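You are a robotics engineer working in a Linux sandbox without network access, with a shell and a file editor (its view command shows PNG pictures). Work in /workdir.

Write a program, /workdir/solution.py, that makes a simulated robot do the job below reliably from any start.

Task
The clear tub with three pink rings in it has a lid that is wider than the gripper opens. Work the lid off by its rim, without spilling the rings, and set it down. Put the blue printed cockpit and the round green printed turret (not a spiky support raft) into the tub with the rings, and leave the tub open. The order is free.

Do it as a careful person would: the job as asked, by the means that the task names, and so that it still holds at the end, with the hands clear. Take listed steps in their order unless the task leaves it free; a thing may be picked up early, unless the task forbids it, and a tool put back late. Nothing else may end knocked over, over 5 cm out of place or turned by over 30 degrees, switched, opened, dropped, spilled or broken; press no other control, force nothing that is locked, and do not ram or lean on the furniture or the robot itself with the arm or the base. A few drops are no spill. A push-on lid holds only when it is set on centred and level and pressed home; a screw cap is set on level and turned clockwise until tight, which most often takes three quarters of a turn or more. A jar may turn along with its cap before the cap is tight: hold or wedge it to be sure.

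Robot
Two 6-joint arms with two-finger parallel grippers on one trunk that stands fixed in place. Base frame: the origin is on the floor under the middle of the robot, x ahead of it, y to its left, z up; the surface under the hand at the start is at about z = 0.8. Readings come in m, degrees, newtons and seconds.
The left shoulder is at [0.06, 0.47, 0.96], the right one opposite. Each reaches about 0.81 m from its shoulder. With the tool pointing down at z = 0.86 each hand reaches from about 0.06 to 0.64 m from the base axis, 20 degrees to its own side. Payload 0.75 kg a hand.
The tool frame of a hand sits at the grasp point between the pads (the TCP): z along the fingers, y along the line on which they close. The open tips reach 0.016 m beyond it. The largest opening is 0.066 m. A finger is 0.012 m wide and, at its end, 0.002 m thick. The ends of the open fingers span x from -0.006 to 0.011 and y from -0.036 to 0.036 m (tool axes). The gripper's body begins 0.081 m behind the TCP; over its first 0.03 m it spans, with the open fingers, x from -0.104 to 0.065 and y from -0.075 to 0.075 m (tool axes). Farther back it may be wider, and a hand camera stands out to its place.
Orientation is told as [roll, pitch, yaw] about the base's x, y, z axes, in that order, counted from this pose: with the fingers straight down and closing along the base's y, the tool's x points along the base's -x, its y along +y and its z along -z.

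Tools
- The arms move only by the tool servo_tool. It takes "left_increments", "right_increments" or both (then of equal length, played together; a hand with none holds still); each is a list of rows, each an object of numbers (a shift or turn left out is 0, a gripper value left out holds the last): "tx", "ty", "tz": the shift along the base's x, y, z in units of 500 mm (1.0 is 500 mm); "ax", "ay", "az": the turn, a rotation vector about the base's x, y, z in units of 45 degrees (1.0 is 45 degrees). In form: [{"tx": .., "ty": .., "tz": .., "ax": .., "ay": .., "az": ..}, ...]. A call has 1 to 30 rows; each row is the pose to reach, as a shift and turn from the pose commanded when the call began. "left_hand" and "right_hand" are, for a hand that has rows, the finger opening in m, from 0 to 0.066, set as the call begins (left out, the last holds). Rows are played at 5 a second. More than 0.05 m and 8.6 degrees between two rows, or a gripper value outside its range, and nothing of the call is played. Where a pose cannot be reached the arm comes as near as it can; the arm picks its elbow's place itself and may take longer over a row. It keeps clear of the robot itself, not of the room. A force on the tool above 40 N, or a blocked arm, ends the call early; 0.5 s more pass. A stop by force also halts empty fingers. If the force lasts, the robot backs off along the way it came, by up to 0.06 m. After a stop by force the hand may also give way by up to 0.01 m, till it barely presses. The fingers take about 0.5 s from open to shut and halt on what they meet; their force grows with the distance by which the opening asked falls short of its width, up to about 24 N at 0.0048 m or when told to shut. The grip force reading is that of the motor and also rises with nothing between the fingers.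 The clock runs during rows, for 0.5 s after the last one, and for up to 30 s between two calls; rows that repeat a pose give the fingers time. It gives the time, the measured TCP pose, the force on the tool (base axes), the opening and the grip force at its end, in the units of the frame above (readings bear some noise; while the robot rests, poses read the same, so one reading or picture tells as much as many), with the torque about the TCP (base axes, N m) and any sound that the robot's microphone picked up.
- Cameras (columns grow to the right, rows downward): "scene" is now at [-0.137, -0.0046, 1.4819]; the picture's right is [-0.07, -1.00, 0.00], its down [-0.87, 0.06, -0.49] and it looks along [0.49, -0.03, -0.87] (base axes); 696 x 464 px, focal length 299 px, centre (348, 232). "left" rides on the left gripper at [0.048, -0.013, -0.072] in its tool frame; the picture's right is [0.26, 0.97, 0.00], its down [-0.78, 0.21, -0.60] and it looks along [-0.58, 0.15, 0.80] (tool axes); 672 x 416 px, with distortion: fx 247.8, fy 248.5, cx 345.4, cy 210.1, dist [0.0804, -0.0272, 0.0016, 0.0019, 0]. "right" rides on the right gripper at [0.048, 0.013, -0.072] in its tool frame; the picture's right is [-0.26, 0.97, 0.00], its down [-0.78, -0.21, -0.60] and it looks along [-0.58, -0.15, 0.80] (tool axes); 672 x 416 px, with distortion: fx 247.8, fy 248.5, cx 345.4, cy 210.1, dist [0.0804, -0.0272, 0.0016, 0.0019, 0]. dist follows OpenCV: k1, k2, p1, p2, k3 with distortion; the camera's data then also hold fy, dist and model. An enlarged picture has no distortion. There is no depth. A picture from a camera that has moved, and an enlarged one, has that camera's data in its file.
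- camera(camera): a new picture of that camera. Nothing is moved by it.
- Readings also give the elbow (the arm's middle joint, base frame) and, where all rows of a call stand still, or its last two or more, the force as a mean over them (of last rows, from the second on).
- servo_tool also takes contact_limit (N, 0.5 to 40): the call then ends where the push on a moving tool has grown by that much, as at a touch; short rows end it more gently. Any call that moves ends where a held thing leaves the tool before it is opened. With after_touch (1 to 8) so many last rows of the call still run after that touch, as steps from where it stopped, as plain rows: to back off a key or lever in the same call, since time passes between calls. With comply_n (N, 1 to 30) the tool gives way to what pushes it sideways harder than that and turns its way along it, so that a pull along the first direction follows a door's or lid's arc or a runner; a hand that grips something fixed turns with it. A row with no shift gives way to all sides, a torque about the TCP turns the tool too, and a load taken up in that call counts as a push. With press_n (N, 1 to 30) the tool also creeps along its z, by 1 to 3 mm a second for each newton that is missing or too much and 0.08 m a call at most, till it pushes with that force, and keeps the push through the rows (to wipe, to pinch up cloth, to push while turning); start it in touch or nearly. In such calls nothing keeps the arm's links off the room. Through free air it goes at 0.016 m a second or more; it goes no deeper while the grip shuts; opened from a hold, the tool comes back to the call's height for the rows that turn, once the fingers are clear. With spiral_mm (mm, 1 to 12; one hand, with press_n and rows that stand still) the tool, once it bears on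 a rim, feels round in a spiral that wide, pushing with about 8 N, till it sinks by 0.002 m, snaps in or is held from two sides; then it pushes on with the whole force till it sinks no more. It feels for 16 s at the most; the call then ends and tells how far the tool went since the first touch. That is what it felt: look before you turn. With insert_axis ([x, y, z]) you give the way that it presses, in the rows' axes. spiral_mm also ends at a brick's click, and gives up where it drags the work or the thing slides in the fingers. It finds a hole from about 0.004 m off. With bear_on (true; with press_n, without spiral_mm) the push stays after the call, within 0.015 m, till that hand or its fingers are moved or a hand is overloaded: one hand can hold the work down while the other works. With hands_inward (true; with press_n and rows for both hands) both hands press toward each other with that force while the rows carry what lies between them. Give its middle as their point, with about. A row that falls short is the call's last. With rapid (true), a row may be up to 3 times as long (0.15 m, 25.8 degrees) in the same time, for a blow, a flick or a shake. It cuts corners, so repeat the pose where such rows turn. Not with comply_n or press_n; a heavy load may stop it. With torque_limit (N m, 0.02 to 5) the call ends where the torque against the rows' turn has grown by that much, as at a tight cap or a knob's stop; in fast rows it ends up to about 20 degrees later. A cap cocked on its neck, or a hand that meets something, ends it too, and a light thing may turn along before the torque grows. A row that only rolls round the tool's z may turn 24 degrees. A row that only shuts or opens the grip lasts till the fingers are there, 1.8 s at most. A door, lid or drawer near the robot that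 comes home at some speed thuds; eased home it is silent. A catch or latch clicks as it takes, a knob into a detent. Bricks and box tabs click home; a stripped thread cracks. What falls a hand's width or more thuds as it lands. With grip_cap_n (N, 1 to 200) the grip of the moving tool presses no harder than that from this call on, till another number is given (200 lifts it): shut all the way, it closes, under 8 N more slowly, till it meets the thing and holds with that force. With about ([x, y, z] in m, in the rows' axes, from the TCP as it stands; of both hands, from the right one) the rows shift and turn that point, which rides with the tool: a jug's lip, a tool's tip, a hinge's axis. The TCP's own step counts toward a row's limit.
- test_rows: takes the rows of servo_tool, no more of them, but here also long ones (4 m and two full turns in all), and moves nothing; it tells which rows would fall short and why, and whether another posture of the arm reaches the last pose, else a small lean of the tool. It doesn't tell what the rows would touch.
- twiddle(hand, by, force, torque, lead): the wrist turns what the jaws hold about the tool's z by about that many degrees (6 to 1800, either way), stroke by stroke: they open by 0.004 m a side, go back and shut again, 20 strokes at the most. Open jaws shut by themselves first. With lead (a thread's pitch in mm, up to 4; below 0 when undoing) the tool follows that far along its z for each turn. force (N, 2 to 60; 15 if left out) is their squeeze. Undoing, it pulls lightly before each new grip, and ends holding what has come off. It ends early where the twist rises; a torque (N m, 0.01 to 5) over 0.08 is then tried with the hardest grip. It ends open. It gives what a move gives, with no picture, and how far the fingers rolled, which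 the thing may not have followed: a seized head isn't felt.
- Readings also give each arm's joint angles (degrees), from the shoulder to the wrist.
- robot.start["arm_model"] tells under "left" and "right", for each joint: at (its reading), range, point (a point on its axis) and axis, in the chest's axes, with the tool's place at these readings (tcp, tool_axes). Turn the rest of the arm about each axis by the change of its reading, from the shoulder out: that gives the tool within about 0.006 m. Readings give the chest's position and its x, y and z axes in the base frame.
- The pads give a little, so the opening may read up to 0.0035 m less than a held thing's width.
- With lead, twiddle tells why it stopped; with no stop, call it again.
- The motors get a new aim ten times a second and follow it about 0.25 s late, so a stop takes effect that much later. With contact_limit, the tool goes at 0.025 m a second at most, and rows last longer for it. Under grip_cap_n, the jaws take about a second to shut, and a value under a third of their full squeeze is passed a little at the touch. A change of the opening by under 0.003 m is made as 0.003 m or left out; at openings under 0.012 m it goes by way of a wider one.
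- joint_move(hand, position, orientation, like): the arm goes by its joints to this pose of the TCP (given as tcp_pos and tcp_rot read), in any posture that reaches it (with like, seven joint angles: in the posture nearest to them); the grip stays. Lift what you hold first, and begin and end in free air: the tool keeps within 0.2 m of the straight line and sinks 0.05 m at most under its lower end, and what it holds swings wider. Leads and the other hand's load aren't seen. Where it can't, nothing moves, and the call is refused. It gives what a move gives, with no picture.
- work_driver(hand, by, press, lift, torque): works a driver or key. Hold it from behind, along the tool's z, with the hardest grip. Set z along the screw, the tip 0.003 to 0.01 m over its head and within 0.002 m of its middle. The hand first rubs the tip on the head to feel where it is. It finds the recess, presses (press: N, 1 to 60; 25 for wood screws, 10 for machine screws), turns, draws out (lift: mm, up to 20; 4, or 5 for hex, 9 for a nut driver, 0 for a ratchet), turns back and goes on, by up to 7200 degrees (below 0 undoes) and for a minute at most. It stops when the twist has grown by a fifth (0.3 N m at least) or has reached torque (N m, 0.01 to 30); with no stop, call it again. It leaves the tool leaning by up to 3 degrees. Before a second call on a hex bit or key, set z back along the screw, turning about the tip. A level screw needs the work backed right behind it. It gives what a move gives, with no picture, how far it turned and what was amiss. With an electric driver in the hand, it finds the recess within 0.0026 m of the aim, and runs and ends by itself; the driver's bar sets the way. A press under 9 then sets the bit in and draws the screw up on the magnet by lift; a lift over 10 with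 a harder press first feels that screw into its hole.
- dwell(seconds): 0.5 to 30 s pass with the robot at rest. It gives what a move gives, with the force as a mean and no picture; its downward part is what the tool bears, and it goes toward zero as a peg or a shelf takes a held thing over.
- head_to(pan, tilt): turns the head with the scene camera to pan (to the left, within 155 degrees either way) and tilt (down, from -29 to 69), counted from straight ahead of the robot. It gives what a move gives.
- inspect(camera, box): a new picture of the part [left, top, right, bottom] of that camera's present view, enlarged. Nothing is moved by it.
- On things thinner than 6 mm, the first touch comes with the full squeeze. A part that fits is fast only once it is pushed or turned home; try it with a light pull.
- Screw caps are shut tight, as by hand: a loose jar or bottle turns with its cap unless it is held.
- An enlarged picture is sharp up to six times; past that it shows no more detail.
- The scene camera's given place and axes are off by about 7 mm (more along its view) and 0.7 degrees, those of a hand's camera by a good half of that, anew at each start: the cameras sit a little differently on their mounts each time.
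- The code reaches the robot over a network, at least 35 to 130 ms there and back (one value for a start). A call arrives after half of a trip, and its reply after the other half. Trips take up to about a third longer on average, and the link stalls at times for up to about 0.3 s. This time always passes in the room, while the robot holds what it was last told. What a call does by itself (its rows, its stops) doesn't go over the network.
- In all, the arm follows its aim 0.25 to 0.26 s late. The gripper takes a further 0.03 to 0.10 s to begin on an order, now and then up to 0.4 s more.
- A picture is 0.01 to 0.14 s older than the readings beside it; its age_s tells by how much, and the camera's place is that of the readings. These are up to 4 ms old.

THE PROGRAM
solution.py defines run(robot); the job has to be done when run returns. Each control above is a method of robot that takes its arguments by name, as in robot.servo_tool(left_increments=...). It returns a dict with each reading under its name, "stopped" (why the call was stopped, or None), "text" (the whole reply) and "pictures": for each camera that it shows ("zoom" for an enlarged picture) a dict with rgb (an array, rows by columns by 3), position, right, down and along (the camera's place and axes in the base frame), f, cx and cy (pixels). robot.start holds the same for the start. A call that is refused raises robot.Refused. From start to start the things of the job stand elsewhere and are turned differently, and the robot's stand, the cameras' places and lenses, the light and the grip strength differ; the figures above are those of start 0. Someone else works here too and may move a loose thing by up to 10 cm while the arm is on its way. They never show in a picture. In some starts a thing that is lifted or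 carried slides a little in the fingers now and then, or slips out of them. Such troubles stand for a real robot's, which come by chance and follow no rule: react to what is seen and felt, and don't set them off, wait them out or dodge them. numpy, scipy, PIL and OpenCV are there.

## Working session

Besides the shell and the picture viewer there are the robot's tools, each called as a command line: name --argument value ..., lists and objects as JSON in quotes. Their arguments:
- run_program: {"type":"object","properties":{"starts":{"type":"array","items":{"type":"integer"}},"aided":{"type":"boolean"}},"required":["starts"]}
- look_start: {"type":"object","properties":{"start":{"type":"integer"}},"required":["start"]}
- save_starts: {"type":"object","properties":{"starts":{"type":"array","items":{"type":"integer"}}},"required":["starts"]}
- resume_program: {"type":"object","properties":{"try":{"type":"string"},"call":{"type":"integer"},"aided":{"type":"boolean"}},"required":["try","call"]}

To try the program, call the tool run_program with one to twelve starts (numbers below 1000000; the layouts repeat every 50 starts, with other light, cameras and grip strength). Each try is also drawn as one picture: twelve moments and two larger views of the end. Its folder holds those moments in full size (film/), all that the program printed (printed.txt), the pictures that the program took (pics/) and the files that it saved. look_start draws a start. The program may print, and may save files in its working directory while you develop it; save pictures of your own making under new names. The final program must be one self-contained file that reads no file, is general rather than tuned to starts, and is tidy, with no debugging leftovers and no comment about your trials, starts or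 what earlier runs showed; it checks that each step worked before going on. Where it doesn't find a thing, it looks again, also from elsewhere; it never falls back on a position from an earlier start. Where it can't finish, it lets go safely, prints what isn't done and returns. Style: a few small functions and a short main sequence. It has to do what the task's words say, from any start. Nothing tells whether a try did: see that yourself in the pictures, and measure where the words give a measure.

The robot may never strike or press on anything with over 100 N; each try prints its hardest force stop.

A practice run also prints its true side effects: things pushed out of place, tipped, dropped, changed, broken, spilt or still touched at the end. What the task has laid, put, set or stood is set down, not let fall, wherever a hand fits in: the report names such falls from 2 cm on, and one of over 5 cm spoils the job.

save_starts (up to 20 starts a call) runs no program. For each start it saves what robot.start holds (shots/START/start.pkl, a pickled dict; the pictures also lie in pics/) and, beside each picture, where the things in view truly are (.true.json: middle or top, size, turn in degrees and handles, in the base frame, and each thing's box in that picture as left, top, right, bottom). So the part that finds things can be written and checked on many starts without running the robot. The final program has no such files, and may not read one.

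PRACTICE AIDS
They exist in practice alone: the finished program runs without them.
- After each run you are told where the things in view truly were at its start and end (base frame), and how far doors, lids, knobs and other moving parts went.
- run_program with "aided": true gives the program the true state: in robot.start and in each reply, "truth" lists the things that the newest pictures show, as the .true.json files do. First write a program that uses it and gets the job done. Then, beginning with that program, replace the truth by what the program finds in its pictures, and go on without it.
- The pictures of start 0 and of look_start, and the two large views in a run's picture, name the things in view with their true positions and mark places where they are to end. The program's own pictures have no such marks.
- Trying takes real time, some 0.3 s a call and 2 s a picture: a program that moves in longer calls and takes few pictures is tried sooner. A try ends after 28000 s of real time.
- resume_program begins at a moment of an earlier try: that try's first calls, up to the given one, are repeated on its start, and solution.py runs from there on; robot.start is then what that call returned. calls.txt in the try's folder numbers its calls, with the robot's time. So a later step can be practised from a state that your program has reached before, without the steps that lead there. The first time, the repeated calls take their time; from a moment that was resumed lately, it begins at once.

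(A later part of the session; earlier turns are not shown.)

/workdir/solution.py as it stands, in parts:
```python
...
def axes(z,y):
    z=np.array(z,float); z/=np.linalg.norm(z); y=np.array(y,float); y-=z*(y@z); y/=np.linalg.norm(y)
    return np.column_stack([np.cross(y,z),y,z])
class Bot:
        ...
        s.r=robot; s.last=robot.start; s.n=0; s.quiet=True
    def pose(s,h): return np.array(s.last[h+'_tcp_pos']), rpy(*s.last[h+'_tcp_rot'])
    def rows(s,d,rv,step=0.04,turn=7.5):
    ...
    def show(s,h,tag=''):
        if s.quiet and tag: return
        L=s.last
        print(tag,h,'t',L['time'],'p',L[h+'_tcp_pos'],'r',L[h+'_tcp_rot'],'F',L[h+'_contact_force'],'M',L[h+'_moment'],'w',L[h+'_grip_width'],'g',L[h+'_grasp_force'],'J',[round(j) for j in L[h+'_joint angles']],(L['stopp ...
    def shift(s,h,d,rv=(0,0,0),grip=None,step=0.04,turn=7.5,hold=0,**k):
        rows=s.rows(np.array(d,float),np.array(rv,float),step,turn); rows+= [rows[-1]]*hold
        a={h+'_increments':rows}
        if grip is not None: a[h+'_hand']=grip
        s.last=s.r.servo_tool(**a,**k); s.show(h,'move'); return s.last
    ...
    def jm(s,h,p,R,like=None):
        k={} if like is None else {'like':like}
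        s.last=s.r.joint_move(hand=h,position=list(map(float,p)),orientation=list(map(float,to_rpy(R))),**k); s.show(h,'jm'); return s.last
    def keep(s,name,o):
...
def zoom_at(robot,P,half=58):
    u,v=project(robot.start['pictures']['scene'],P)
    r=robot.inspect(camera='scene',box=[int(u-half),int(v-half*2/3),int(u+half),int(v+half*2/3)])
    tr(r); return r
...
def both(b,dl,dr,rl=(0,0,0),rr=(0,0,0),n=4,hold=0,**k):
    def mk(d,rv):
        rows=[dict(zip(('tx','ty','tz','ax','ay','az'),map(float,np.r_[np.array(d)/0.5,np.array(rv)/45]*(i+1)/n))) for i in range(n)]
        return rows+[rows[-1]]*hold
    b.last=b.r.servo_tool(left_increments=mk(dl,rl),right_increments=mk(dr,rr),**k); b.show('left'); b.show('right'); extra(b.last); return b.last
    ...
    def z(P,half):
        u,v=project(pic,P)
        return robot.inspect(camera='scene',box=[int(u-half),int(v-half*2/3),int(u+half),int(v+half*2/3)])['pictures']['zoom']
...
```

```bash
cd /workdir; cat > main.py <<'E'
"""Work the lid off the clear tub, set it down, and put the cockpit and the turret in."""
import itertools
import math
from collections import namedtuple

import cv2
import numpy as np
from scipy.spatial.transform import Rotation

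TABLE = 0.8
PIXEL = 0.001                       # metres per pixel of a plan view
UP = np.array([0.0, 0.0, 1.0])
TOOL_DOWN = np.diag([-1.0, 1.0, -1.0])
TIP = 0.016                         # the fingertips reach this far beyond the TCP
SAG = 0.007                         # the fingertips hang about this much lower than they read
WRIST, WRIST_REACH = 0.2, 0.575     # TCP to wrist centre; shoulder to wrist centre, level

# Half sizes in the tub's axes: x across it, away from the robot, and y along it, to the left.
LID, TUB = np.array([0.085, 0.1025]), np.array([0.077, 0.0945])
WALL = 0.091                        # the end walls, half-way up
RIM = TABLE + 0.072
LID_LINES = [(0.082, 0.099, 0.018), (0.0575, 0.075, 0.006)]     # bright lines: x, y, corner radius
TUB_LINES = [(0.0755, 0.093, 0.016)]

Part = namedtuple("Part", "name hue core area width round")
PARTS = [Part("blue cockpit", 221, 0.012, (0.0010, 0.0030), 0.032, False),
         Part("green turret", 156, 0.0155, (0.0007, 0.0021), 0.038, True)]
PINK = 351

Seen = namedtuple("Seen", "pos yaw score")
Grasp = namedtuple("Grasp", "score arm part pos rot")


class Unfinished(Exception):
    """The job cannot be carried on."""


# ---------------------------------------------------------------- geometry

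def turn(axis, degrees):
    return Rotation.from_rotvec(np.radians(degrees) * np.asarray(axis, float)).as_matrix()


def bearing(vector):
    return math.degrees(math.atan2(vector[1], vector[0]))


def wrap(degrees, period=360):
    return (degrees + period / 2) % period - period / 2


def on_tub(tub, x, y, z):
    """The base-frame point at x, y in the tub's axes and at height z."""
    return np.append(tub.pos[:2], z) + turn(UP, tub.yaw) @ [x, y, 0]


def rounded_box(x, y, radius):
    """Points along the outline of a box with the given half sizes."""
    angles = np.radians(np.arange(5, 360, 10))
    rays = np.column_stack([np.cos(angles), np.sin(angles)])
    return np.sign(rays) * [x - radius, y - radius] + radius * rays


# ---------------------------------------------------------------- arms

class Arm:
    def __init__(self, robot, side):
        self.robot, self.side = robot, side
        self.sign = 1 if side == "left" else -1
        self.shoulder = np.array([0.06, 0.47 * self.sign, 0.96])
        self.read(robot.start)

    def read(self, reply):
        self.pos = np.array(reply[self.side + "_tcp_pos"])
        self.rot = Rotation.from_euler("xyz", reply[self.side + "_tcp_rot"], degrees=True).as_matrix() @ TOOL_DOWN
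        self.force = np.array(reply[self.side + "_contact_force"])
        self.width = reply[self.side + "_grip_width"]
        self.reply = reply  #DEV

    def shift(self, by=(0, 0, 0), swing=(0, 0, 0), step=0.035, swing_step=7.5, hold=0, grip=None, **options):
        """One straight move, by a shift in metres and a rotation vector in degrees."""
        count = np.clip(math.ceil(max(np.linalg.norm(by) / step, np.linalg.norm(swing) / swing_step)), 1, 30 - hold)
        whole = np.append(np.divide(by, 0.5), np.divide(swing, 45))
        rows = [dict(zip(("tx", "ty", "tz", "ax", "ay", "az"), (whole * min(i + 1, count) / count).tolist()))
                for i in range(count + hold)]
        if grip is not None:
            options[self.side + "_hand"] = float(grip)
        reply = self.robot.servo_tool(**{self.side + "_increments": rows}, **options)
        self.read(reply)
        log(self, reply)  #DEV
        return reply

    def go(self, pos, rot=None, within=None, **options):
        """Move to a pose; with `within`, aim again until the soft joints have come that close."""
        rot = self.rot if rot is None else rot
        for _ in range(1 if within is None else 5):
            swing = Rotation.from_matrix(rot @ self.rot.T).as_rotvec(degrees=True)
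            stopped = self.shift(pos - self.pos, swing, **options)["stopped"]
            if stopped or within is None or np.linalg.norm(pos - self.pos) < within:
                return not stopped
        return np.linalg.norm(pos - self.pos) < 0.012

    def touch(self, direction, rows=10):
        """Creep along a direction until the hand bears lightly on something."""
        self.shift(hold=rows, press_n=4, insert_axis=np.asarray(direction, float).tolist())

    def tip(self, finger=0):
        """The end of one finger (-1 or 1 along the tool's y), or the middle between both."""
        return self.pos + self.rot @ [0, finger * self.width / 2, TIP]

    def park(self):
        """Rise, then wait to the side, where the hand hides nothing on the bench."""
        place = np.array([0.28, 0.45 * self.sign, 1.06])
        if np.linalg.norm(self.pos - place) < 0.03:
            return
        if self.pos[2] < 0.98:
            self.go(np.append(self.pos[:2], 1.0))
        self.go(place, self.leaning(place, bearing(place - self.shoulder), 0), grip=0.066)

    def leaning(self, pos, yaw, lean):
        """The fingers-down attitude at a yaw, with the fingers swung outward by `lean` degrees."""
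        out = turn(UP, bearing(pos - self.shoulder))[:, 0]
        return turn(np.cross(out, UP), lean) @ turn(UP, yaw) @ TOOL_DOWN

    def reaches(self, pos, rot):
        roll = wrap(bearing(-rot[:, 0]) - bearing(pos - self.shoulder))
        return np.linalg.norm((pos - WRIST * rot[:, 2] - self.shoulder)[:2]) < WRIST_REACH and abs(roll) < 152

    def picture(self):
        return self.robot.camera(camera=self.side)["pictures"][self.side]


# ---------------------------------------------------------------- pictures

def project(picture, points):
    rays = np.asarray(points, float) - picture["position"]
    depth = np.maximum(rays @ picture["along"], 1e-3)
    a, b = rays @ picture["right"] / depth, rays @ picture["down"] / depth
    if picture.get("dist") is not None:
        k1, k2, p1, p2, k3 = picture["dist"]
        r2 = np.minimum(a * a + b * b, 3.0)
        radial = 1 + r2 * (k1 + r2 * (k2 + r2 * k3))
        a, b = (a * radial + 2 * p1 * a * b + p2 * (r2 + 2 * a * a),
                b * radial + p1 * (r2 + 2 * b * b) + 2 * p2 * a * b)
    return picture["cx"] + picture["f"] * a, picture["cy"] + picture.get("fy", picture["f"]) * b


def disc(radius):
    size = 2 * round(radius / PIXEL) + 1
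    return cv2.getStructuringElement(cv2.MORPH_ELLIPSE, (size, size))


class Plan:
    """A picture redrawn from straight above, true to scale at the height of `centre`.

    Rows run along the base's x and columns along its y. The bench is made white.
    """

    def __init__(self, picture, centre, half):
        self.origin, self.z = np.asarray(centre[:2]) - half, centre[2]
        self.eye = np.asarray(picture["position"])
        shape = np.round(2 * np.ones(2) * half / PIXEL).astype(int)
        self.xy = self.origin + PIXEL * np.dstack(np.indices(shape))
        columns, rows = project(picture, np.dstack([self.xy, np.full(shape, self.z)]))
        rgb = np.asarray(picture["rgb"], np.float32)
        grey = rgb.mean(2)
        low, high = np.percentile(grey, [55, 92])
        rgb = cv2.GaussianBlur(rgb / np.median(rgb[(grey >= low) & (grey <= high)], axis=0), (0, 0), 0.7)
        self.rgb = cv2.remap(rgb, columns.astype(np.float32), rows.astype(np.float32), cv2.INTER_LINEAR)
        self.hue, self.saturation, self.value = cv2.split(cv2.cvtColor(self.rgb, cv2.COLOR_RGB2HSV))

    def cells(self, points):
        cells = np.round((np.asarray(points)[..., :2] - self.origin) / PIXEL).astype(int)
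        return np.clip(cells, 0, np.array(self.value.shape) - 1)

    def coloured(self, hue, spread=16, saturation=(0.22, 0.72)):
        return ((np.abs(wrap(self.hue - hue)) < spread) & (self.value > 0.1)
                & (self.saturation > saturation[0]) & (self.saturation < saturation[1]))

    def blobs(self, mask, core=0.0):
        """The points of each patch of the mask, holes filled, less what is thinner than a disc of radius `core`."""
        solid = np.zeros(mask.shape, np.uint8)
        mask = cv2.morphologyEx(mask.astype(np.uint8), cv2.MORPH_CLOSE, disc(0.001))
        cv2.drawContours(solid, cv2.findContours(mask, cv2.RETR_EXTERNAL, cv2.CHAIN_APPROX_SIMPLE)[0], -1, 1, -1)
        count, labels = cv2.connectedComponents(cv2.morphologyEx(solid, cv2.MORPH_OPEN, disc(core)))
        return [self.xy[labels == i] for i in range(1, count)]


def fit_lines(plan, lines, yaws):
    """Where the bright lines of a clear box lie best. The score is the share of them that shows."""
    ridges = cv2.morphologyEx(plan.rgb.min(2), cv2.MORPH_TOPHAT, np.ones((9, 9), np.uint8))
    ridges = np.clip((ridges - np.median(ridges)) / 0.06, 0, 1).astype(np.float32)
    middle = int(np.hypot(*lines[0][:2]) / PIXEL)

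    def fit(yaw):
        stencil = np.zeros((2 * middle + 1,) * 2, np.float32)
        outlines = [rounded_box(*line) @ turn(UP, yaw)[:2, :2].T / PIXEL + middle for line in lines]
        cv2.polylines(stencil, [np.round(o[:, ::-1]).astype(np.int32) for o in outlines], True, 1.0)
        stencil /= stencil.sum()
        stencil = cv2.GaussianBlur(stencil, (0, 0), 1) - cv2.GaussianBlur(stencil, (0, 0), 6)
        scores = cv2.filter2D(ridges, -1, stencil, borderType=cv2.BORDER_CONSTANT)
        cell = np.unravel_index(scores.argmax(), scores.shape)
        return Seen(np.append(plan.xy[cell], plan.z), yaw, scores[cell])

    rough = max(map(fit, yaws), key=lambda seen: seen.score)
    return max(map(fit, rough.yaw + np.arange(-2, 2.1, 0.5)), key=lambda seen: seen.score)


def spot_part(plan, part):
    """The patch of the part's colour, size and bulk that is nearest to the middle of the plan."""
    blobs = [b for b in plan.blobs(plan.coloured(part.hue), part.core)
             if part.area[0] < len(b) * PIXEL ** 2 < part.area[1]]
    if not blobs:
        return None
    middle = plan.xy.mean((0, 1))
    points = min(blobs, key=lambda b: np.linalg.norm(b.mean(0) - middle))
    pos = np.append(points.mean(0), plan.z)
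    slant = (pos - plan.eye)[:2] / (plan.eye[2] - plan.z)
    spread = np.cov(points.T) - 0.0065 ** 2 * np.outer(slant, slant)     # its height stretches it along the view
    return Seen(pos, bearing(np.linalg.eigh(spread)[1][:, 1]), len(points))


class Eyes:
    """The head camera. `skew` is how far it sees things from where the arms find them."""

    def __init__(self, robot):
        self.robot, self.skew = robot, np.zeros(3)
        self.look(0)

    def look(self, pan=None):
        if pan is not None:
            self.robot.head_to(pan=pan, tilt=53)
        self.view = self.robot.camera(camera="scene")["pictures"]["scene"]

    def corrected(self, picture):
        return dict(picture, position=np.asarray(picture["position"]) - self.skew)

    def bench(self):
        return Plan(self.corrected(self.view), [0.42, 0, TABLE + 0.012], np.array([0.32, 0.72]))

    def zoom(self, centre, half):
        """An enlarged picture of what lies within `half` metres of a point."""
        corners = np.asarray(centre) + half * np.array([[1, 1, 0], [1, -1, 0], [-1, 1, 0], [-1, -1, 0]])
        columns, rows = project(self.corrected(self.view), corners)
        height, width = self.view["rgb"].shape[:2]
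        size = np.clip(max(np.ptp(columns) / width, np.ptp(rows) / height), 1 / 6, 1) * np.array([width, height])
        middle = np.array([columns.min() + columns.max(), rows.min() + rows.max()]) / 2
        corner = np.clip(middle - size / 2, 0, [width, height] - size)
        box = [int(v) for v in (*corner, *(corner + size))]
        reply = self.robot.inspect(camera="scene", box=box)
        truth(reply)  #DEV
        return self.corrected(reply["pictures"]["zoom"])

    def search(self, find, what):
        """Run a finder on a fresh picture, turning the head to other sides until it succeeds."""
        for pan in (None, 20, -20, 0):
            self.look(pan)
            found = find(self)
            if found is not None:
                return found
        raise Unfinished(f"I cannot see the {what}")


# ---------------------------------------------------------------- finding things

def fit_tub(picture, near, lines):
    return fit_lines(Plan(picture, np.append(near[:2], RIM + 0.002), 0.2), lines, np.arange(-44, 45, 4))


def find_tub(eyes, lines):
    """The outline, of the lid or of the open tub, that goes round the pink rings."""
    bench = eyes.bench()
    pink = bench.coloured(PINK, 10, (0.18, 0.66)) & (bench.value > 0.5)
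    density = cv2.blur(pink.astype(np.float32), (121, 121))
    rings = bench.xy[np.unravel_index(cv2.GaussianBlur(density, (0, 0), 20).argmax(), density.shape)]
    tub = fit_tub(eyes.zoom(np.append(rings, RIM), 0.17), rings, lines)
    print("   tub", tub)  #DEV
    return tub if tub.score > 0.2 and np.linalg.norm(tub.pos[:2] - rings) < 0.09 else None


def find_part(eyes, part):
    """Take a close look at each patch of the part's colour; the bulkiest that passes is the part."""
    bench = eyes.bench()
    places = [np.append(b.mean(0), bench.z) for b in bench.blobs(bench.coloured(part.hue), 0.006)
              if len(b) * PIXEL ** 2 < 2 * part.area[1]]
    found = [spot_part(Plan(eyes.zoom(place, 0.06), place, 0.06), part) for place in places]
    print("   part", part.name, found)  #DEV
    return max(filter(None, found), key=lambda seen: seen.score, default=None)


def in_tub(eyes, tub):
    """The parts that lie in the open tub, each with its place."""
    floor = np.append(tub.pos[:2], TABLE + 0.018)
    plan = Plan(eyes.zoom(floor, 0.14), floor, 0.14)
    inside = (np.abs((plan.xy - floor[:2]) @ turn(UP, tub.yaw)[:2, :2]) < TUB).all(2)
    patches = {part: plan.xy[plan.coloured(part.hue, saturation=(0.15, 0.72)) & inside] for part in PARTS}
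    print("   in tub", [len(p) for p in patches.values()])  #DEV
    return {part: points.mean(0) for part, points in patches.items() if len(points) * PIXEL ** 2 > 0.0004}


def fingertips_off(picture, arm):
    """How far the fingertips of the level, open hand show from where they are reckoned to be."""
    tips = arm.tip() - SAG * UP
    plan = Plan(picture, tips, np.array([0.07, 0.04]))
    dark = (plan.value < 0.45) & (plan.saturation < 0.3) & (plan.value > 0)
    fingers = [b for b in plan.blobs(dark, 0.001) if b[:, 1].min() < plan.origin[1] + 0.003]
    if not fingers:
        return np.zeros(3)
    points = np.vstack(fingers)
    ends = points[points[:, 1] > points[:, 1].max() - 0.012]
    if abs(np.ptp(ends[:, 0]) - arm.width - 0.012) > 0.015:
        return np.zeros(3)
    seen = np.array([(ends[:, 0].min() + ends[:, 0].max()) / 2, points[:, 1].max() - 0.006])
    print("   tips off", seen - tips[:2], np.ptp(ends[:, 0]))  #DEV
    return np.append(seen - tips[:2], 0)


class Clutter:
    """What stands on the bench, as distance maps for low things, for the tub and for tall things."""

    def __init__(self, eyes, tub):
        self.plan = plan = eyes.bench()
        self.things = (plan.saturation > 0.25) | (plan.value < 0.6)
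        self.tub = (np.abs((plan.xy - tub.pos[:2]) @ turn(UP, tub.yaw)[:2, :2]) < TUB).all(2)

    def distance(self, mask):
        """The signed distance from the mask, in metres."""
        mask = mask.astype(np.uint8)
        return PIXEL * (cv2.distanceTransform(1 - mask, cv2.DIST_L2, 5) - cv2.distanceTransform(mask, cv2.DIST_L2, 5))

    def others(self, seen):
        """The things but for the one that is seen."""
        return self.things & (np.linalg.norm(self.plan.xy - seen.pos[:2], axis=2) > 0.034)

    def layers(self, seen):
        """Distance maps with their heights. Whatever is bulky and stands behind the part counts as tall."""
        low = self.others(seen)
        joined = cv2.morphologyEx(low.astype(np.uint8), cv2.MORPH_CLOSE, disc(0.005))
        tall = cv2.morphologyEx(joined, cv2.MORPH_OPEN, np.ones((65, 65), np.uint8)) & (self.plan.xy[..., 0] > seen.pos[0])
        return [(self.distance(low), 0.032), (self.distance(self.tub), 0.075), (self.distance(tall), 0.15)]

    def clearance(self, layers, points):
        rows, columns = self.plan.cells(points).T
        return min(np.maximum(away[rows, columns], points[:, 2] - TABLE - height).min() for away, height in layers)


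# ---------------------------------------------------------------- the lid

def sideways(tub, arm, dip):
    """The attitude of a hand that points at the tub from its own side, jaws level, `dip` degrees down."""
    return turn(UP, tub.yaw - 90 * arm.sign) @ turn([0, 1, 0], dip - 90) @ TOOL_DOWN


def flank(eyes, left, right, toe):
    """Bring both open hands beside the end walls of the tub. Returns the tub as it then stands."""
    for _ in range(4):
        left.park()
        right.park()
        tub = eyes.search(lambda e: find_tub(e, LID_LINES), "closed tub")
        for arm, rot, x in ((left, sideways(tub, left, 40), 0.015),
                            (right, turn(UP, toe) @ sideways(tub, right, 30), -0.013)):
            pos = on_tub(tub, x, arm.sign * (WALL + 0.05), TABLE + 0.037 + SAG) - TIP * rot[:, 2]
            arm.go(pos + 0.13 * UP, rot, grip=0.056)
            arm.go(pos + 0.02 * UP, rot)
            arm.go(pos, rot, within=0.003)
        picture = eyes.zoom(tub.pos, 0.19)
        now = fit_tub(picture, tub.pos, LID_LINES)
        print("   now", now)  #DEV
        if now.score > 0.2 and np.linalg.norm(now.pos - tub.pos) < 0.012 and abs(now.yaw - tub.yaw) < 4:
            off = fingertips_off(picture, right)
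            eyes.skew = eyes.skew + off
            return now._replace(pos=now.pos - off)
    raise Unfinished("the tub does not stay where I see it")


def pry(left, right, tub):
    """Clamp the tub between the fingertips, then roll the right hand about its far fingertip, which
    holds the wall down, until the near one has pushed the rim up. True when the lid pops."""
    along = turn(UP, tub.yaw)[:, 1]
    for gap in (0.022, -0.003):
        left.go(on_tub(tub, 0.015, WALL + gap, TABLE + 0.037 + SAG) + left.pos - left.tip(),
                within=0.003 if gap > 0 else None, step=0.01)
    right.go(on_tub(tub, 0.015, -WALL - 0.018, TABLE + 0.037 + SAG) + right.pos - right.tip(-1), within=0.002)
    right.touch(along, 12)

    def squeeze():
        return along * np.clip(0.0006 * (18 + right.force @ along), -0.003, 0.004)

    for _ in range(10):
        if -right.force @ along > 16:
            break
        right.shift(squeeze())
    while right.tip(1)[2] < RIM:
        reply = right.shift(squeeze(), 3.5 * along, swing_step=2, about=(right.tip(-1) - right.pos).tolist())
        print("   A", right.tip(-1).round(4), "B", right.tip(1).round(4))  #DEV
        if "pop" in reply["text"]:
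            return True
        if reply["stopped"]:
            break
    return False


def back_off(arm, tub):
    arm.shift(arm.sign * 0.045 * turn(UP, tub.yaw)[:, 1], step=0.012)


def pinch_pose(tub, x, y, z, dip):
    """The right hand's pose, jaws upright, with a rim at x, y, z deep between its fingers."""
    rot = turn(UP, tub.yaw) @ turn([1, 0, 0], 90 - dip) @ TOOL_DOWN
    return on_tub(tub, x, y, z) - 0.008 * rot[:, 2], rot


def pinch_rim(left, right, tub, sag):
    """Slide the jaws over the rim while the left hand backs the tub. True when they hold the rim."""
    along = turn(UP, tub.yaw)[:, 1]
    pos, rot = pinch_pose(tub, 0, -LID[1] - 0.022, RIM - 0.002 + sag, 20)
    right.go(pos - 0.02 * along + 0.02 * UP, rot, grip=0.036)
    right.go(pos, rot, within=0.002)
    right.touch(along, 13)
    back_off(left, tub)
    left.park()
    right.shift(grip=0.0, hold=3)
    return right.width > 0.006


def set_lid_down(right, tub, place, sag):
    """Lift the lid clear and lay it at a place in the tub's axes: far edge first, then the pinched one."""
    x, y = place[0], place[1] - LID[1]
    start = -LID[1] + 0.015
    for pose in ((0, start, RIM + 0.05 + sag, 16), (0, start, RIM + 0.095 + sag, 10),
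                 (x, y + 0.008, RIM + 0.095 + sag, 10), (x, y + 0.014, TABLE + 0.085 + sag, 20),
                 (x, y + 0.005, TABLE + 0.05 + sag, 30), (x, y, TABLE + 0.022 + sag, 38)):
        right.go(*pinch_pose(tub, *pose), step=0.015, swing_step=3)
        peek(right, tub)  #DEV
        if right.width < 0.005:
            return False
    right.shift(grip=0.024, hold=2)
    peek(right, tub)  #DEV
    right.shift(0.012 * UP - 0.04 * turn(UP, tub.yaw)[:, 1], step=0.008)
    return True


def lid_place(clutter, tub):
    """The nearest bare stretch of bench to the right of the tub, in the tub's axes."""
    away = clutter.distance(clutter.things)
    grid = np.array(list(itertools.product(np.linspace(-1, 1, 15), repeat=2))) * LID

    def merit(place):
        points = tub.pos[:2] + (grid + place) @ turn(UP, tub.yaw)[:2, :2].T
        return min(away[tuple(clutter.plan.cells(points).T)].min(), 0.03) - 0.05 * np.linalg.norm(place)

    return max(itertools.product(np.arange(-0.12, 0.121, 0.01), np.arange(-0.23, -0.301, -0.01)), key=merit)


def open_tub(eyes, left, right):
    left.park()
    right.park()
    tub = eyes.search(lambda e: find_tub(e, LID_LINES), "closed tub")
    place = lid_place(Clutter(eyes, tub), tub)
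    print("   lid place", place)  #DEV
    for toe in (5.5, 8.5, 3, 11, 6):
        tub = flank(eyes, left, right, toe)
        popped = pry(left, right, tub)
        sag = np.clip(right.tip(1)[2] - TABLE - 0.052, 0, 0.014)
        print("   popped", popped, "toe", toe, "sag", sag)  #DEV
        right.shift(swing=-8 * turn(UP, tub.yaw)[:, 1], about=(right.tip(-1) - right.pos).tolist())
        back_off(right, tub)
        if not popped:
            back_off(left, tub)
            continue
        tub = fit_tub(eyes.zoom(tub.pos, 0.17), tub.pos, LID_LINES)
        if pinch_rim(left, right, tub, sag) and set_lid_down(right, tub, place, sag):
            return
        raise Unfinished("lost the lid")
    raise Unfinished("the lid did not come off")


# ---------------------------------------------------------------- the parts

def hand_points(opening):
    """Points on the outside of the open hand, in the tool's axes."""
    half = [(x * (0.007 + 0.3 * back), opening / 2 + 0.003 + 0.28 * back, TIP - back)
            for back in np.arange(0, 0.09, 0.01) for x in (-1, 1)]
    half += [(x, y, -0.08) for x, y in ((-0.104, 0), (-0.104, 0.045), (-0.07, 0.06), (-0.03, 0.075),
                                        (0.03, 0.075), (0.065, 0.035))] + [(0.06, 0.025, -0.06)]
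    return np.vstack([half, np.multiply(half, [1, -1, 1])])


def opening(part):
    return part.width + 0.024


def best_grasp(clutter, arms, part, seen):
    """The hand and attitude with most room round it; upright, level jaws and the right hand are preferred."""
    layers, body = clutter.layers(seen), hand_points(opening(part))
    pos = np.append(seen.pos[:2], TABLE + TIP)
    yaws = range(0, 360, 15) if part.round else (seen.yaw, seen.yaw + 180)
    grasps = []
    for arm, yaw, lean in itertools.product(arms, yaws, range(0, 41, 4)):
        rot = arm.leaning(pos, yaw, lean)
        if arm.reaches(pos, rot):
            room = min(clutter.clearance(layers, pos + body @ rot.T), 0.02)
            roll = abs(wrap(yaw - bearing(pos - arm.shoulder)))
            cost = 0.0002 * lean + 0.03 * abs(rot[2, 1]) + 0.00001 * roll + 0.005 * (arm.side == "left")
            grasps.append(Grasp(room - cost, arm, part, pos, rot))
    if not grasps:
        raise Unfinished(f"the {part.name} is out of reach")
    return max(grasps, key=lambda grasp: grasp.score)


def pick(grasp):
    """Home in on the part with the hand's camera, feel for the bench and grip. True when it is held."""
    arm, part, pos, rot = grasp[1:]
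    arm.go(pos + 0.13 * UP, rot, grip=opening(part))
    for back in (0.08, 0.045):
        arm.go(pos + SAG * UP - back * rot[:, 2], rot, within=0.004)
        seen = spot_part(Plan(arm.picture(), np.append(pos[:2], TABLE + 0.012 + SAG), 0.08), part)
        print("   hand sees", seen, None if seen is None else (seen.pos - pos).round(4))  #DEV
        if seen is None or np.linalg.norm((seen.pos - grasp.pos)[:2]) > 0.04:
            return False
        pos = np.append(seen.pos[:2], pos[2])
        if not part.round:
            rot = turn(UP, wrap(seen.yaw + 90 - bearing(rot[:, 1]), 180)) @ rot
    arm.go(pos + SAG * UP - 0.04 * rot[:, 2], rot, within=0.003)
    arm.go(pos + SAG * UP - 0.015 * rot[:, 2], rot, step=0.01)
    arm.go(pos + SAG * UP - 0.008 * rot[:, 2], rot)
    arm.touch(-UP, 8)
    print("   touch", arm.side, (arm.pos - pos).round(4), min(arm.tip(-1)[2], arm.tip(1)[2]) - TABLE)  #DEV
    arm.shift(0.007 * UP)
    arm.shift(grip=0.0, hold=2)
    print("   width", arm.width)  #DEV
    return abs(arm.width - part.width) < 0.012


def put(arm, place, rot, lift):
    """Carry the held part at a height, lower it until it bears, and let go. False if it got lost."""
    held, level = arm.width, arm.pos[2]
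    route = ((arm.pos + lift * UP, arm.rot, None), (np.append(place[:2], level + lift), rot, 0.004),
             (np.append(place[:2], level + 0.045), rot, 0.004), (np.append(place[:2], level + 0.018), rot, None))
    for pos, attitude, within in route:
        arm.go(pos, attitude, within, step=0.02, swing_step=6)
        if arm.width < held / 2:
            return False
    arm.touch(-UP, 10)
    print("   put", arm.side, (arm.pos - np.append(place[:2], level)).round(4))  #DEV
    arm.shift(0.005 * UP, grip=min(arm.width + 0.016, 0.066), hold=2)
    arm.shift(0.1 * UP, step=0.02)
    return True


def relay_pose(clutter, arms, grasp):
    """A bare place that both hands reach, and the left hand's attitude there."""
    plan = clutter.plan
    room = np.minimum(clutter.distance(clutter.others(grasp)) + 0.025, clutter.distance(clutter.tub))
    left, right = (np.linalg.norm(plan.xy - arm.shoulder[:2], axis=2) for arm in arms)
    merit = 2 * np.minimum(room, 0.075) - np.maximum(left + 0.03, right)
    place = np.append(plan.xy[np.unravel_index(merit.argmax(), merit.shape)], 0)
    swing = bearing(place - grasp.arm.shoulder) - bearing(grasp.pos - grasp.arm.shoulder)
    return place, turn(UP, swing) @ grasp.arm.rot


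def tub_pose(arm, tub, taken):
    """A free place on the tub's floor behind the rings, and the upright attitude there, jaws along the tub."""
    places = [on_tub(tub, 0.022, y, 0) for y in (-0.03, 0.03)]
    place = max(places, key=lambda p: min((np.linalg.norm(p[:2] - xy) for xy in taken), default=0))
    out = bearing(place - arm.shoulder)
    roll = wrap(bearing(-arm.rot[:, 0]) - bearing(arm.pos - arm.shoulder))
    yaw = min((tub.yaw, tub.yaw + 180), key=lambda yaw: abs(wrap(yaw - out) - roll))
    return place, arm.leaning(place, yaw, 0)


def load_tub(eyes, left, right):
    """Move one part a round: into the tub with the right hand, or within its reach with the left."""
    for _ in range(14):
        left.park()
        right.park()
        tub = eyes.search(lambda e: find_tub(e, TUB_LINES), "open tub")
        loaded = in_tub(eyes, tub)
        if len(loaded) == len(PARTS):
            return
        clutter = Clutter(eyes, tub)
        grasp = max((best_grasp(clutter, (left, right), part, eyes.search(lambda e: find_part(e, part), part.name))
                     for part in PARTS if part not in loaded), key=lambda grasp: grasp.score)
        print("   GRASP", grasp.arm.side, grasp.part.name, round(grasp.score, 4), grasp.pos.round(3), grasp.rot[:, 2].round(2), bearing(-grasp.rot[:, 0]))  #DEV
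        if not pick(grasp):
            grasp.arm.shift(grip=opening(grasp.part), hold=2)
        elif grasp.arm is right:
            put(right, *tub_pose(right, tub, loaded.values()), 0.095)
        else:
            put(left, *relay_pose(clutter, (left, right), grasp), 0.045)
    raise Unfinished("the parts are not both in the tub")


def run(robot):
    left, right = Arm(robot, "left"), Arm(robot, "right")
    try:
        eyes = Eyes(robot)
        open_tub(eyes, left, right)
        load_tub(eyes, left, right)
        DEV["eyes"] = eyes  #DEV
        print("Done: the lid is off, and the cockpit and the turret are in the tub.")
    except (Unfinished, robot.Refused) as trouble:
        print("Not done:", trouble)
        left.park()
        right.park()
E
cat > dev.py <<'E'


DEV = {"last": {}}
def log(arm, r):
    s = arm.side
    ex = [l for l in r["text"].split("\n") if not l.startswith(("left_", "right_", "chest", "head", "time")) and "joints allow" not in l and "stops so far" not in l]
    print("#", s[0], r["time"], r[s + "_tcp_pos"], r[s + "_tcp_rot"], "F", r[s + "_contact_force"], "w", r[s + "_grip_width"], r[s + "_grasp_force"], "J", [round(j) for j in r[s + "_joint angles"]])
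    for l in ex: print("   >>", r["time"], l[:230])
def truth(r):
    out = []
    for t in r.get("truth", []):
        if t["name"] in ("print tub", "print tub lid", "printed turret", "printed cockpit"):
            key = (t["name"], round(t["size"][0], 3)); val = (t["centre"], t["yaw"], t.get("tilt"))
            if DEV["last"].get(key) != val: out.append((t["name"][-7:], *val))
            DEV["last"][key] = val
    if out: print("      TRUE", out)
def peek(arm, tub):
    if "truth" in arm.robot.start:
        r = arm.robot.camera(camera="scene"); truth(r)
E
cat > mk.sh <<'E'
cat /workdir/main.py /workdir/dev.py > /workdir/solution.py
E
cat > show.sh <<'E'
for d in "$@"; do echo "== $d"; grep -v "^#" /workdir/runs/$d/printed.txt | sed 's/array(//g; s/np.float[0-9]*(//g; s/Seen(pos=//g; s/  */ /g' | sed -E 's/([0-9]\.[0-9]{4})[0-9]+/\1/g' | cut -c1-${W:-220}; done
E
chmod +x *.sh; ./mk.sh
cat > t3.py <<'E'
from solution import *
import pickle,glob,time
from PIL import Image
np.set_printoptions(precision=4,suppress=True,linewidth=200)
class FakeEyes(Eyes):
    def __init__(s,D): s.view=D['scene']; s.skew=np.zeros(3); s.D=D
    def zoom(s,c,h): return s.D['tub'] if h>0.1 else s.D['parts']
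class R: start=pickle.load(open('shots/0/start.pkl','rb'))
arms=(Arm(R,'left'),Arm(R,'right'))
ims=[]
for f in sorted(glob.glob('runs/012_*/data.pkl')):
    D=pickle.load(open(f,'rb')); e=FakeEyes(D); t0=time.time()
    T=[t for t in D['truth']]
    tub=find_tub(e,LID_LINES); tt=np.array([t['centre'] for t in T if t['name']=='print tub'][0])
    print(f,'err',(tub.pos-tt)[:2],tub.yaw,tub.score,'open-score',fit_tub(D['tub'],tub.pos,TUB_LINES).score,time.time()-t0)
    c=Clutter(e,tub); pl=lid_place(c,tub); print('   lid',np.round(pl,2))
    im=(np.clip(c.plan.rgb*170,0,255)).astype(np.uint8); im[c.things]//=3
    for p in PARTS:
        s=find_part(e,p); t=min(T,key=lambda t:np.linalg.norm(np.array(t['centre'])-s.pos))
        g=best_grasp(c,arms,p,s); g.arm.rot=g.rot
        rp=relay_pose(c,arms,g)[0]
        print('      ',t['name'],(s.pos-t['centre']-(tub.pos-tt))[:2],'yaw err',round(wrap(s.yaw-t['yaw']-90,180)),s.score,g.arm.side,round(g.score,4),'lean',round(np.degrees(np.arccos(-g.rot[2,2]))),'yaw',round(bearing(-g.rot[:,0])),'relay',rp[:2],time.time()-t0)
        for q in c.plan.cells(g.pos+hand_points(opening(p))@g.rot.T): cv2.circle(im,(int(q[1]),int(q[0])),2,(255,0,0) if g.arm.side=='left' else (0,0,255),-1)
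        q=c.plan.cells(rp); cv2.circle(im,(int(q[1]),int(q[0])),8,(255,0,255),2)
    L=c.layers(s); im[L[2][0]<0,0]=120
    q=c.plan.cells(on_tub(tub,*pl,0)); cv2.rectangle(im,(int(q[1]-102),int(q[0]-85)),(int(q[1]+102),int(q[0]+85)),(0,255,0),2)
    ims.append(cv2.resize(im[::-1,::-1][:,200:],None,fx=0.55,fy=0.55,interpolation=cv2.INTER_AREA))
Image.fromarray(np.vstack([np.hstack(ims[i:i+2]) for i in (2,4,10)])).save('/tmp/m.png')
E
python3 t3.py | grep -v "^   tub\|^   part"
```

```text
runs/012_start0/data.pkl err [-0.004  0.018] 0.0 0.38371962 open-score 0.23066679 0.9155066013336182
   lid [-0.   -0.23]
       printed cockpit [-0.004   0.0001] yaw err -1 1909 left 0.0101 lean 8 yaw -82 relay [0.207 0.016] 1.3062667846679688
       printed turret [-0.0089 -0.0009] yaw err -76 1270 left 0.0149 lean 0 yaw -30 relay [0.207 0.016] 1.6199662685394287
runs/012_start10/data.pkl err [-0.005  0.007] 0.0 0.40665177 open-score 0.22009592 0.9288086891174316
   lid [-0.   -0.23]
       printed cockpit [-0.0026 -0.0029] yaw err -2 1856 left -0.0062 lean 0 yaw -74 relay [0.337 0.017] 1.3198671340942383
       printed turret [-0.0109 -0.    ] yaw err 80 1167 right -0.0037 lean 20 yaw 45 relay [0.337 0.001] 1.6415126323699951
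runs/012_start11/data.pkl err [-0.001 -0.013] 0.0 0.2761171 open-score 0.20267184 0.8123965263366699
   lid [-0.   -0.23]
       printed cockpit [-0.0063 -0.0013] yaw err -1 1916 left 0.0138 lean 4 yaw -39 relay [0.24  0.016] 1.1924679279327393
       printed turret [-0.0108 -0.0008] yaw err -72 1078 right 0.0189 lean 0 yaw -60 relay [0.24  0.016] 1.4884717464447021
runs/012_start13/data.pkl err [ 0.008 -0.001] -1.0 0.21463633 open-score 0.21662007 0.8004031181335449
   lid [-0.   -0.23]
       printed cockpit [0.0022 0.    ] yaw err -6 2296 left -0.017 lean 20 yaw -108 relay [0.322 0.018] 1.1691060066223145
       printed turret [-0.0045 -0.0005] yaw err 67 1233 left -0.0081 lean 40 yaw 171 relay [0.322 0.018] 1.4750518798828125
runs/012_start14/data.pkl err [-0.011 -0.007] 0.0 0.216062 open-score 0.19131249 0.7989892959594727
   lid [-0.   -0.23]
       printed cockpit [0.0013 0.0055] yaw err -1 1340 left 0.0012 lean 0 yaw 14 relay [0.229 0.016] 1.1429893970489502
       printed turret [-0.0073 -0.0006] yaw err 16 1280 right 0.0165 lean 0 yaw -165 relay [0.229 0.016] 1.4335756301879883
runs/012_start17/data.pkl err [-0.008 -0.003] 0.5 0.36171982 open-score 0.23175535 0.7995402812957764
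   lid [-0.   -0.23]
       printed cockpit [-0.0051 -0.0044] yaw err -2 1923 left 0.0146 lean 0 yaw -85 relay [0.285 0.017] 1.158385992050171
       printed turret [-0.0092 -0.0016] yaw err -48 1075 right 0.0185 lean 0 yaw -90 relay [0.285 0.017] 1.4627394676208496
runs/012_start2/data.pkl err [ 0.012 -0.005] 0.0 0.2704271 open-score 0.22129297 0.7945878505706787
   lid [-0.   -0.23]
       printed cockpit [0.0004 0.0007] yaw err 1 1974 left 0.0149 lean 0 yaw -60 relay [0.307 0.017] 1.1664059162139893
       printed turret [-0.0004 -0.0007] yaw err 48 1385 left 0.0149 lean 0 yaw -30 relay [0.307 0.017] 1.4530143737792969
runs/012_start4/data.pkl err [-0.001 -0.006] 0.5 0.40926367 open-score 0.2305056 0.8059110641479492
   lid [-0.   -0.23]
       printed cockpit [-0.0037 -0.0013] yaw err -1 1888 left 0.0088 lean 12 yaw -92 relay [0.291 0.06 ] 1.16481614112854/workdir/t3.py:22: RuntimeWarning: invalid value encountered in arccos
  print('      ',t['name'],(s.pos-t['centre']-(tub.pos-tt))[:2],'yaw err',round(wrap(s.yaw-t['yaw']-90,180)),s.score,g.arm.side,round(g.score,4),'lean',round(np.degrees(np.arccos(-g.rot[2,2]))),'yaw',round(bearing(-g.rot[:,0])),'relay',rp[:2],time.time()-t0)
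Traceback (most recent call last):
  File "/workdir/t3.py", line 22, in <module>
    print('      ',t['name'],(s.pos-t['centre']-(tub.pos-tt))[:2],'yaw err',round(wrap(s.yaw-t['yaw']-90,180)),s.score,g.arm.side,round(g.score,4),'lean',round(np.degrees(np.arccos(-g.rot[2,2]))),'yaw',round(bearing(-g.rot[:,0])),'relay',rp[:2],time.time()-t0)
                                                                                                                                                          ~~~~~^^^^^^^^^^^^^^^^^^^^^^^^^^^^^^^^^^^^
ValueError: cannot convert float NaN to integer
```

View /tmp/m.png

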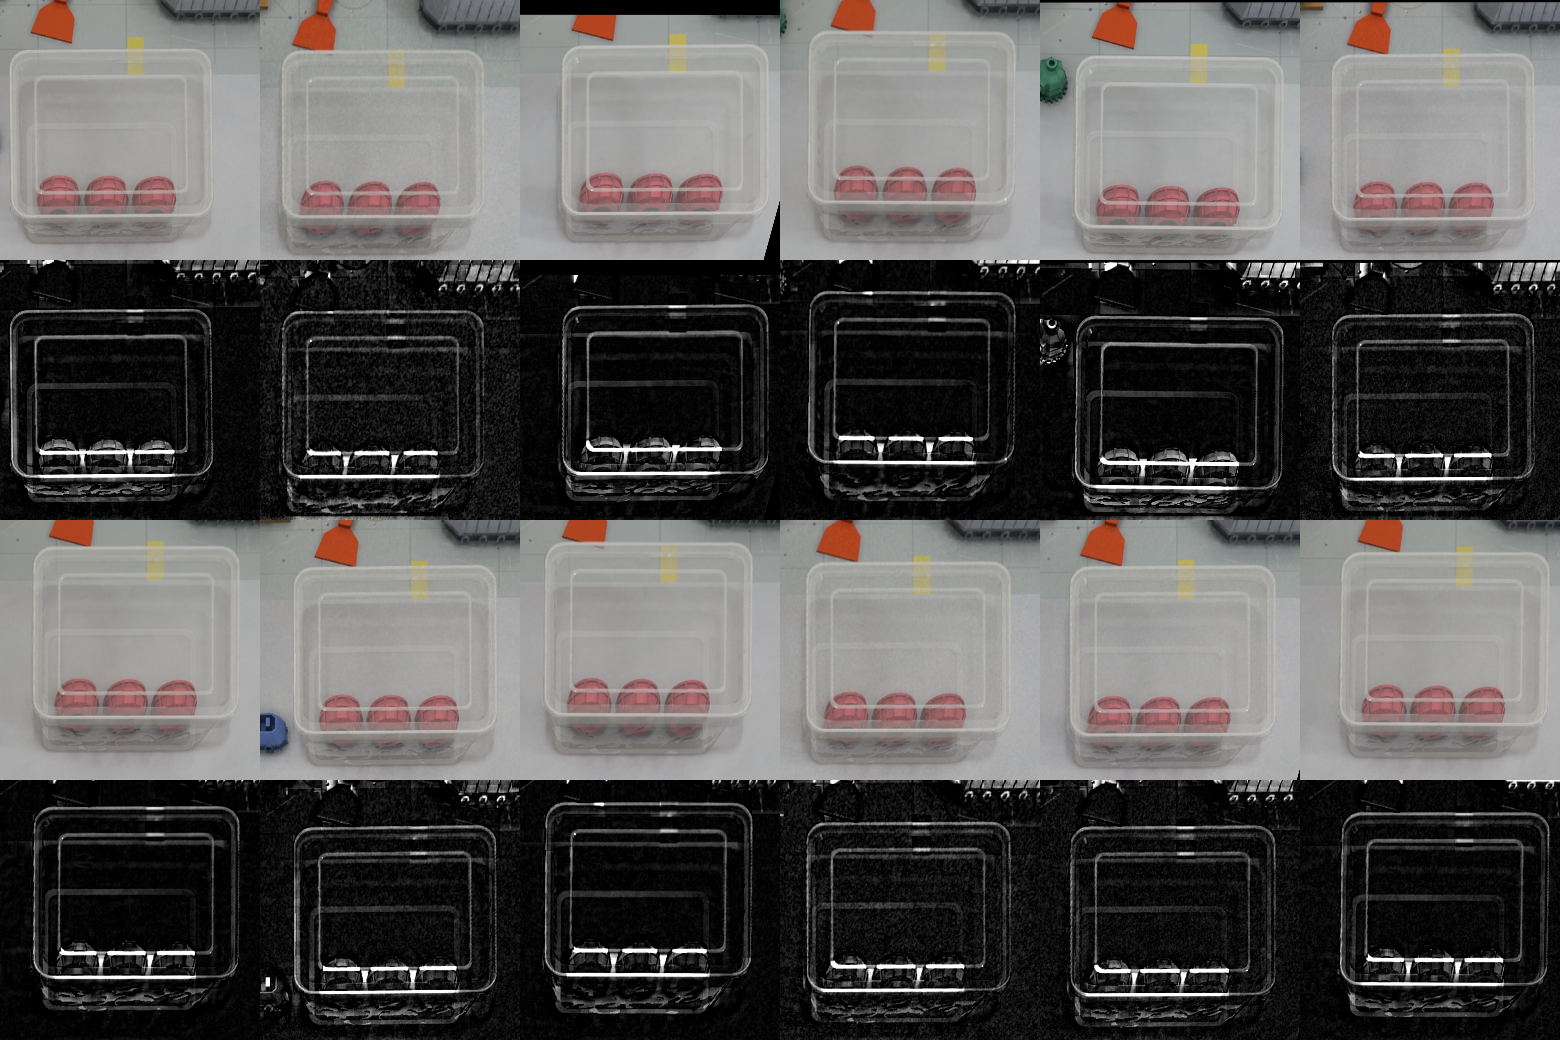

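```bash
cd /workdir; cat > t4.py <<'E'
from solution import *
import pickle,glob
np.set_printoptions(precision=4,suppress=True,linewidth=200)
from scipy.signal import find_peaks
for f in sorted(glob.glob('runs/012_*/data.pkl')):
    D=pickle.load(open(f,'rb')); tt=np.array([t['centre'] for t in D['truth'] if t['name']=='print tub'][0])
    s=fit_tub(D['tub'],tt,LID_LINES); P=Plan(D['tub'],s.pos,0.12)
    r=cv2.morphologyEx(P.rgb.min(2),cv2.MORPH_TOPHAT,np.ones((9,9),np.uint8))
    px=np.median(r[:,60:180],axis=1); py=np.median(r[100:170],axis=0)
    o=[]
    for p in (px,py):
        k=find_peaks(p,prominence=0.02)[0]; o.append(' '.join('%d(%.2f)'%(i-120,p[i]) for i in k))
    print(f[9:16],'%.2f'%s.score,' | '.join(o))
E
python3 t4.py
```

```text
start0/ 0.38 -107(0.06) -100(0.07) -82(0.36) -75(0.07) -58(0.34) -53(0.09) 9(0.04) 57(0.13) 75(0.04) 83(0.13) | -100(0.08) -94(0.04) -75(0.08) 76(0.12) 97(0.09) 100(0.16)
start10 0.41 -118(0.05) -108(0.10) -82(0.35) -67(0.05) -58(0.33) -2(0.05) 45(0.07) 57(0.10) 74(0.05) 83(0.12) | -101(0.05) -96(0.05) -75(0.08) 75(0.11) 92(0.04) 99(0.10)
start11 0.28 -109(0.06) -101(0.03) -82(0.35) -74(0.07) -58(0.36) -55(0.06) 9(0.04) 57(0.12) 77(0.04) 84(0.13) | -105(0.05) -100(0.04) -96(0.03) -79(0.08) 74(0.10) 92(0.06) 99(0.14)
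start13 0.21 -118(0.05) -109(0.08) -81(0.33) -57(0.33) 1(0.04) 49(0.06) 62(0.10) 80(0.05) 89(0.12) | -104(0.06) -99(0.03) -78(0.07) 76(0.10) 101(0.10)
start14 0.22 -109(0.06) -104(0.07) -100(0.07) -87(0.36) -78(0.06) -63(0.37) -59(0.09) 8(0.05) 56(0.14) 75(0.03) 83(0.13) | -106(0.06) -102(0.06) -80(0.09) 75(0.11) 100(0.14)
start17 0.36 -111(0.06) -103(0.07) -81(0.36) -72(0.03) -58(0.33) 3(0.04) 49(0.06) 57(0.11) 74(0.05) 82(0.14) | -101(0.06) -97(0.06) -76(0.09) 75(0.11) 99(0.10)
start2/ 0.27 -110(0.06) -103(0.08) -79(0.35) -70(0.04) -65(0.04) -55(0.34) 4(0.04) 55(0.06) 63(0.10) 81(0.05) 90(0.14) | -104(0.06) -100(0.06) -78(0.09) 75(0.10) 100(0.13)
start4/ 0.41 -112(0.07) -104(0.10) -81(0.33) -58(0.34) 0(0.05) 50(0.06) 57(0.11) 75(0.05) 83(0.13) | -100(0.08) -96(0.04) -75(0.10) 76(0.13) 98(0.09) 101(0.15)
start6/ 0.26 -118(0.08) -108(0.08) -80(0.34) -56(0.34) 2(0.05) 51(0.06) 64(0.10) 82(0.05) 90(0.12) | -105(0.07) -101(0.05) -79(0.09) 75(0.10) 101(0.12)
start7/ 0.31 -114(0.06) -105(0.07) -82(0.34) -74(0.04) -59(0.33) 4(0.05) 51(0.06) 58(0.11) 76(0.05) 84(0.13) | -103(0.06) -99(0.05) -78(0.09) 75(0.10) 92(0.05) 99(0.14)
start8/ 0.26 -114(0.06) -105(0.06) -83(0.34) -74(0.03) -59(0.34) 4(0.04) 52(0.06) 58(0.10) 76(0.05) 84(0.13) | -104(0.07) -100(0.05) -79(0.07) 75(0.10) 92(0.04) 99(0.11)
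start9/ 0.28 -112(0.06) -103(0.06) -80(0.33) -71(0.04) -56(0.33) 8(0.04) 56(0.06) 63(0.10) 81(0.05) 90(0.13) | -105(0.06) -101(0.05) -79(0.08) 76(0.10) 101(0.12)
```

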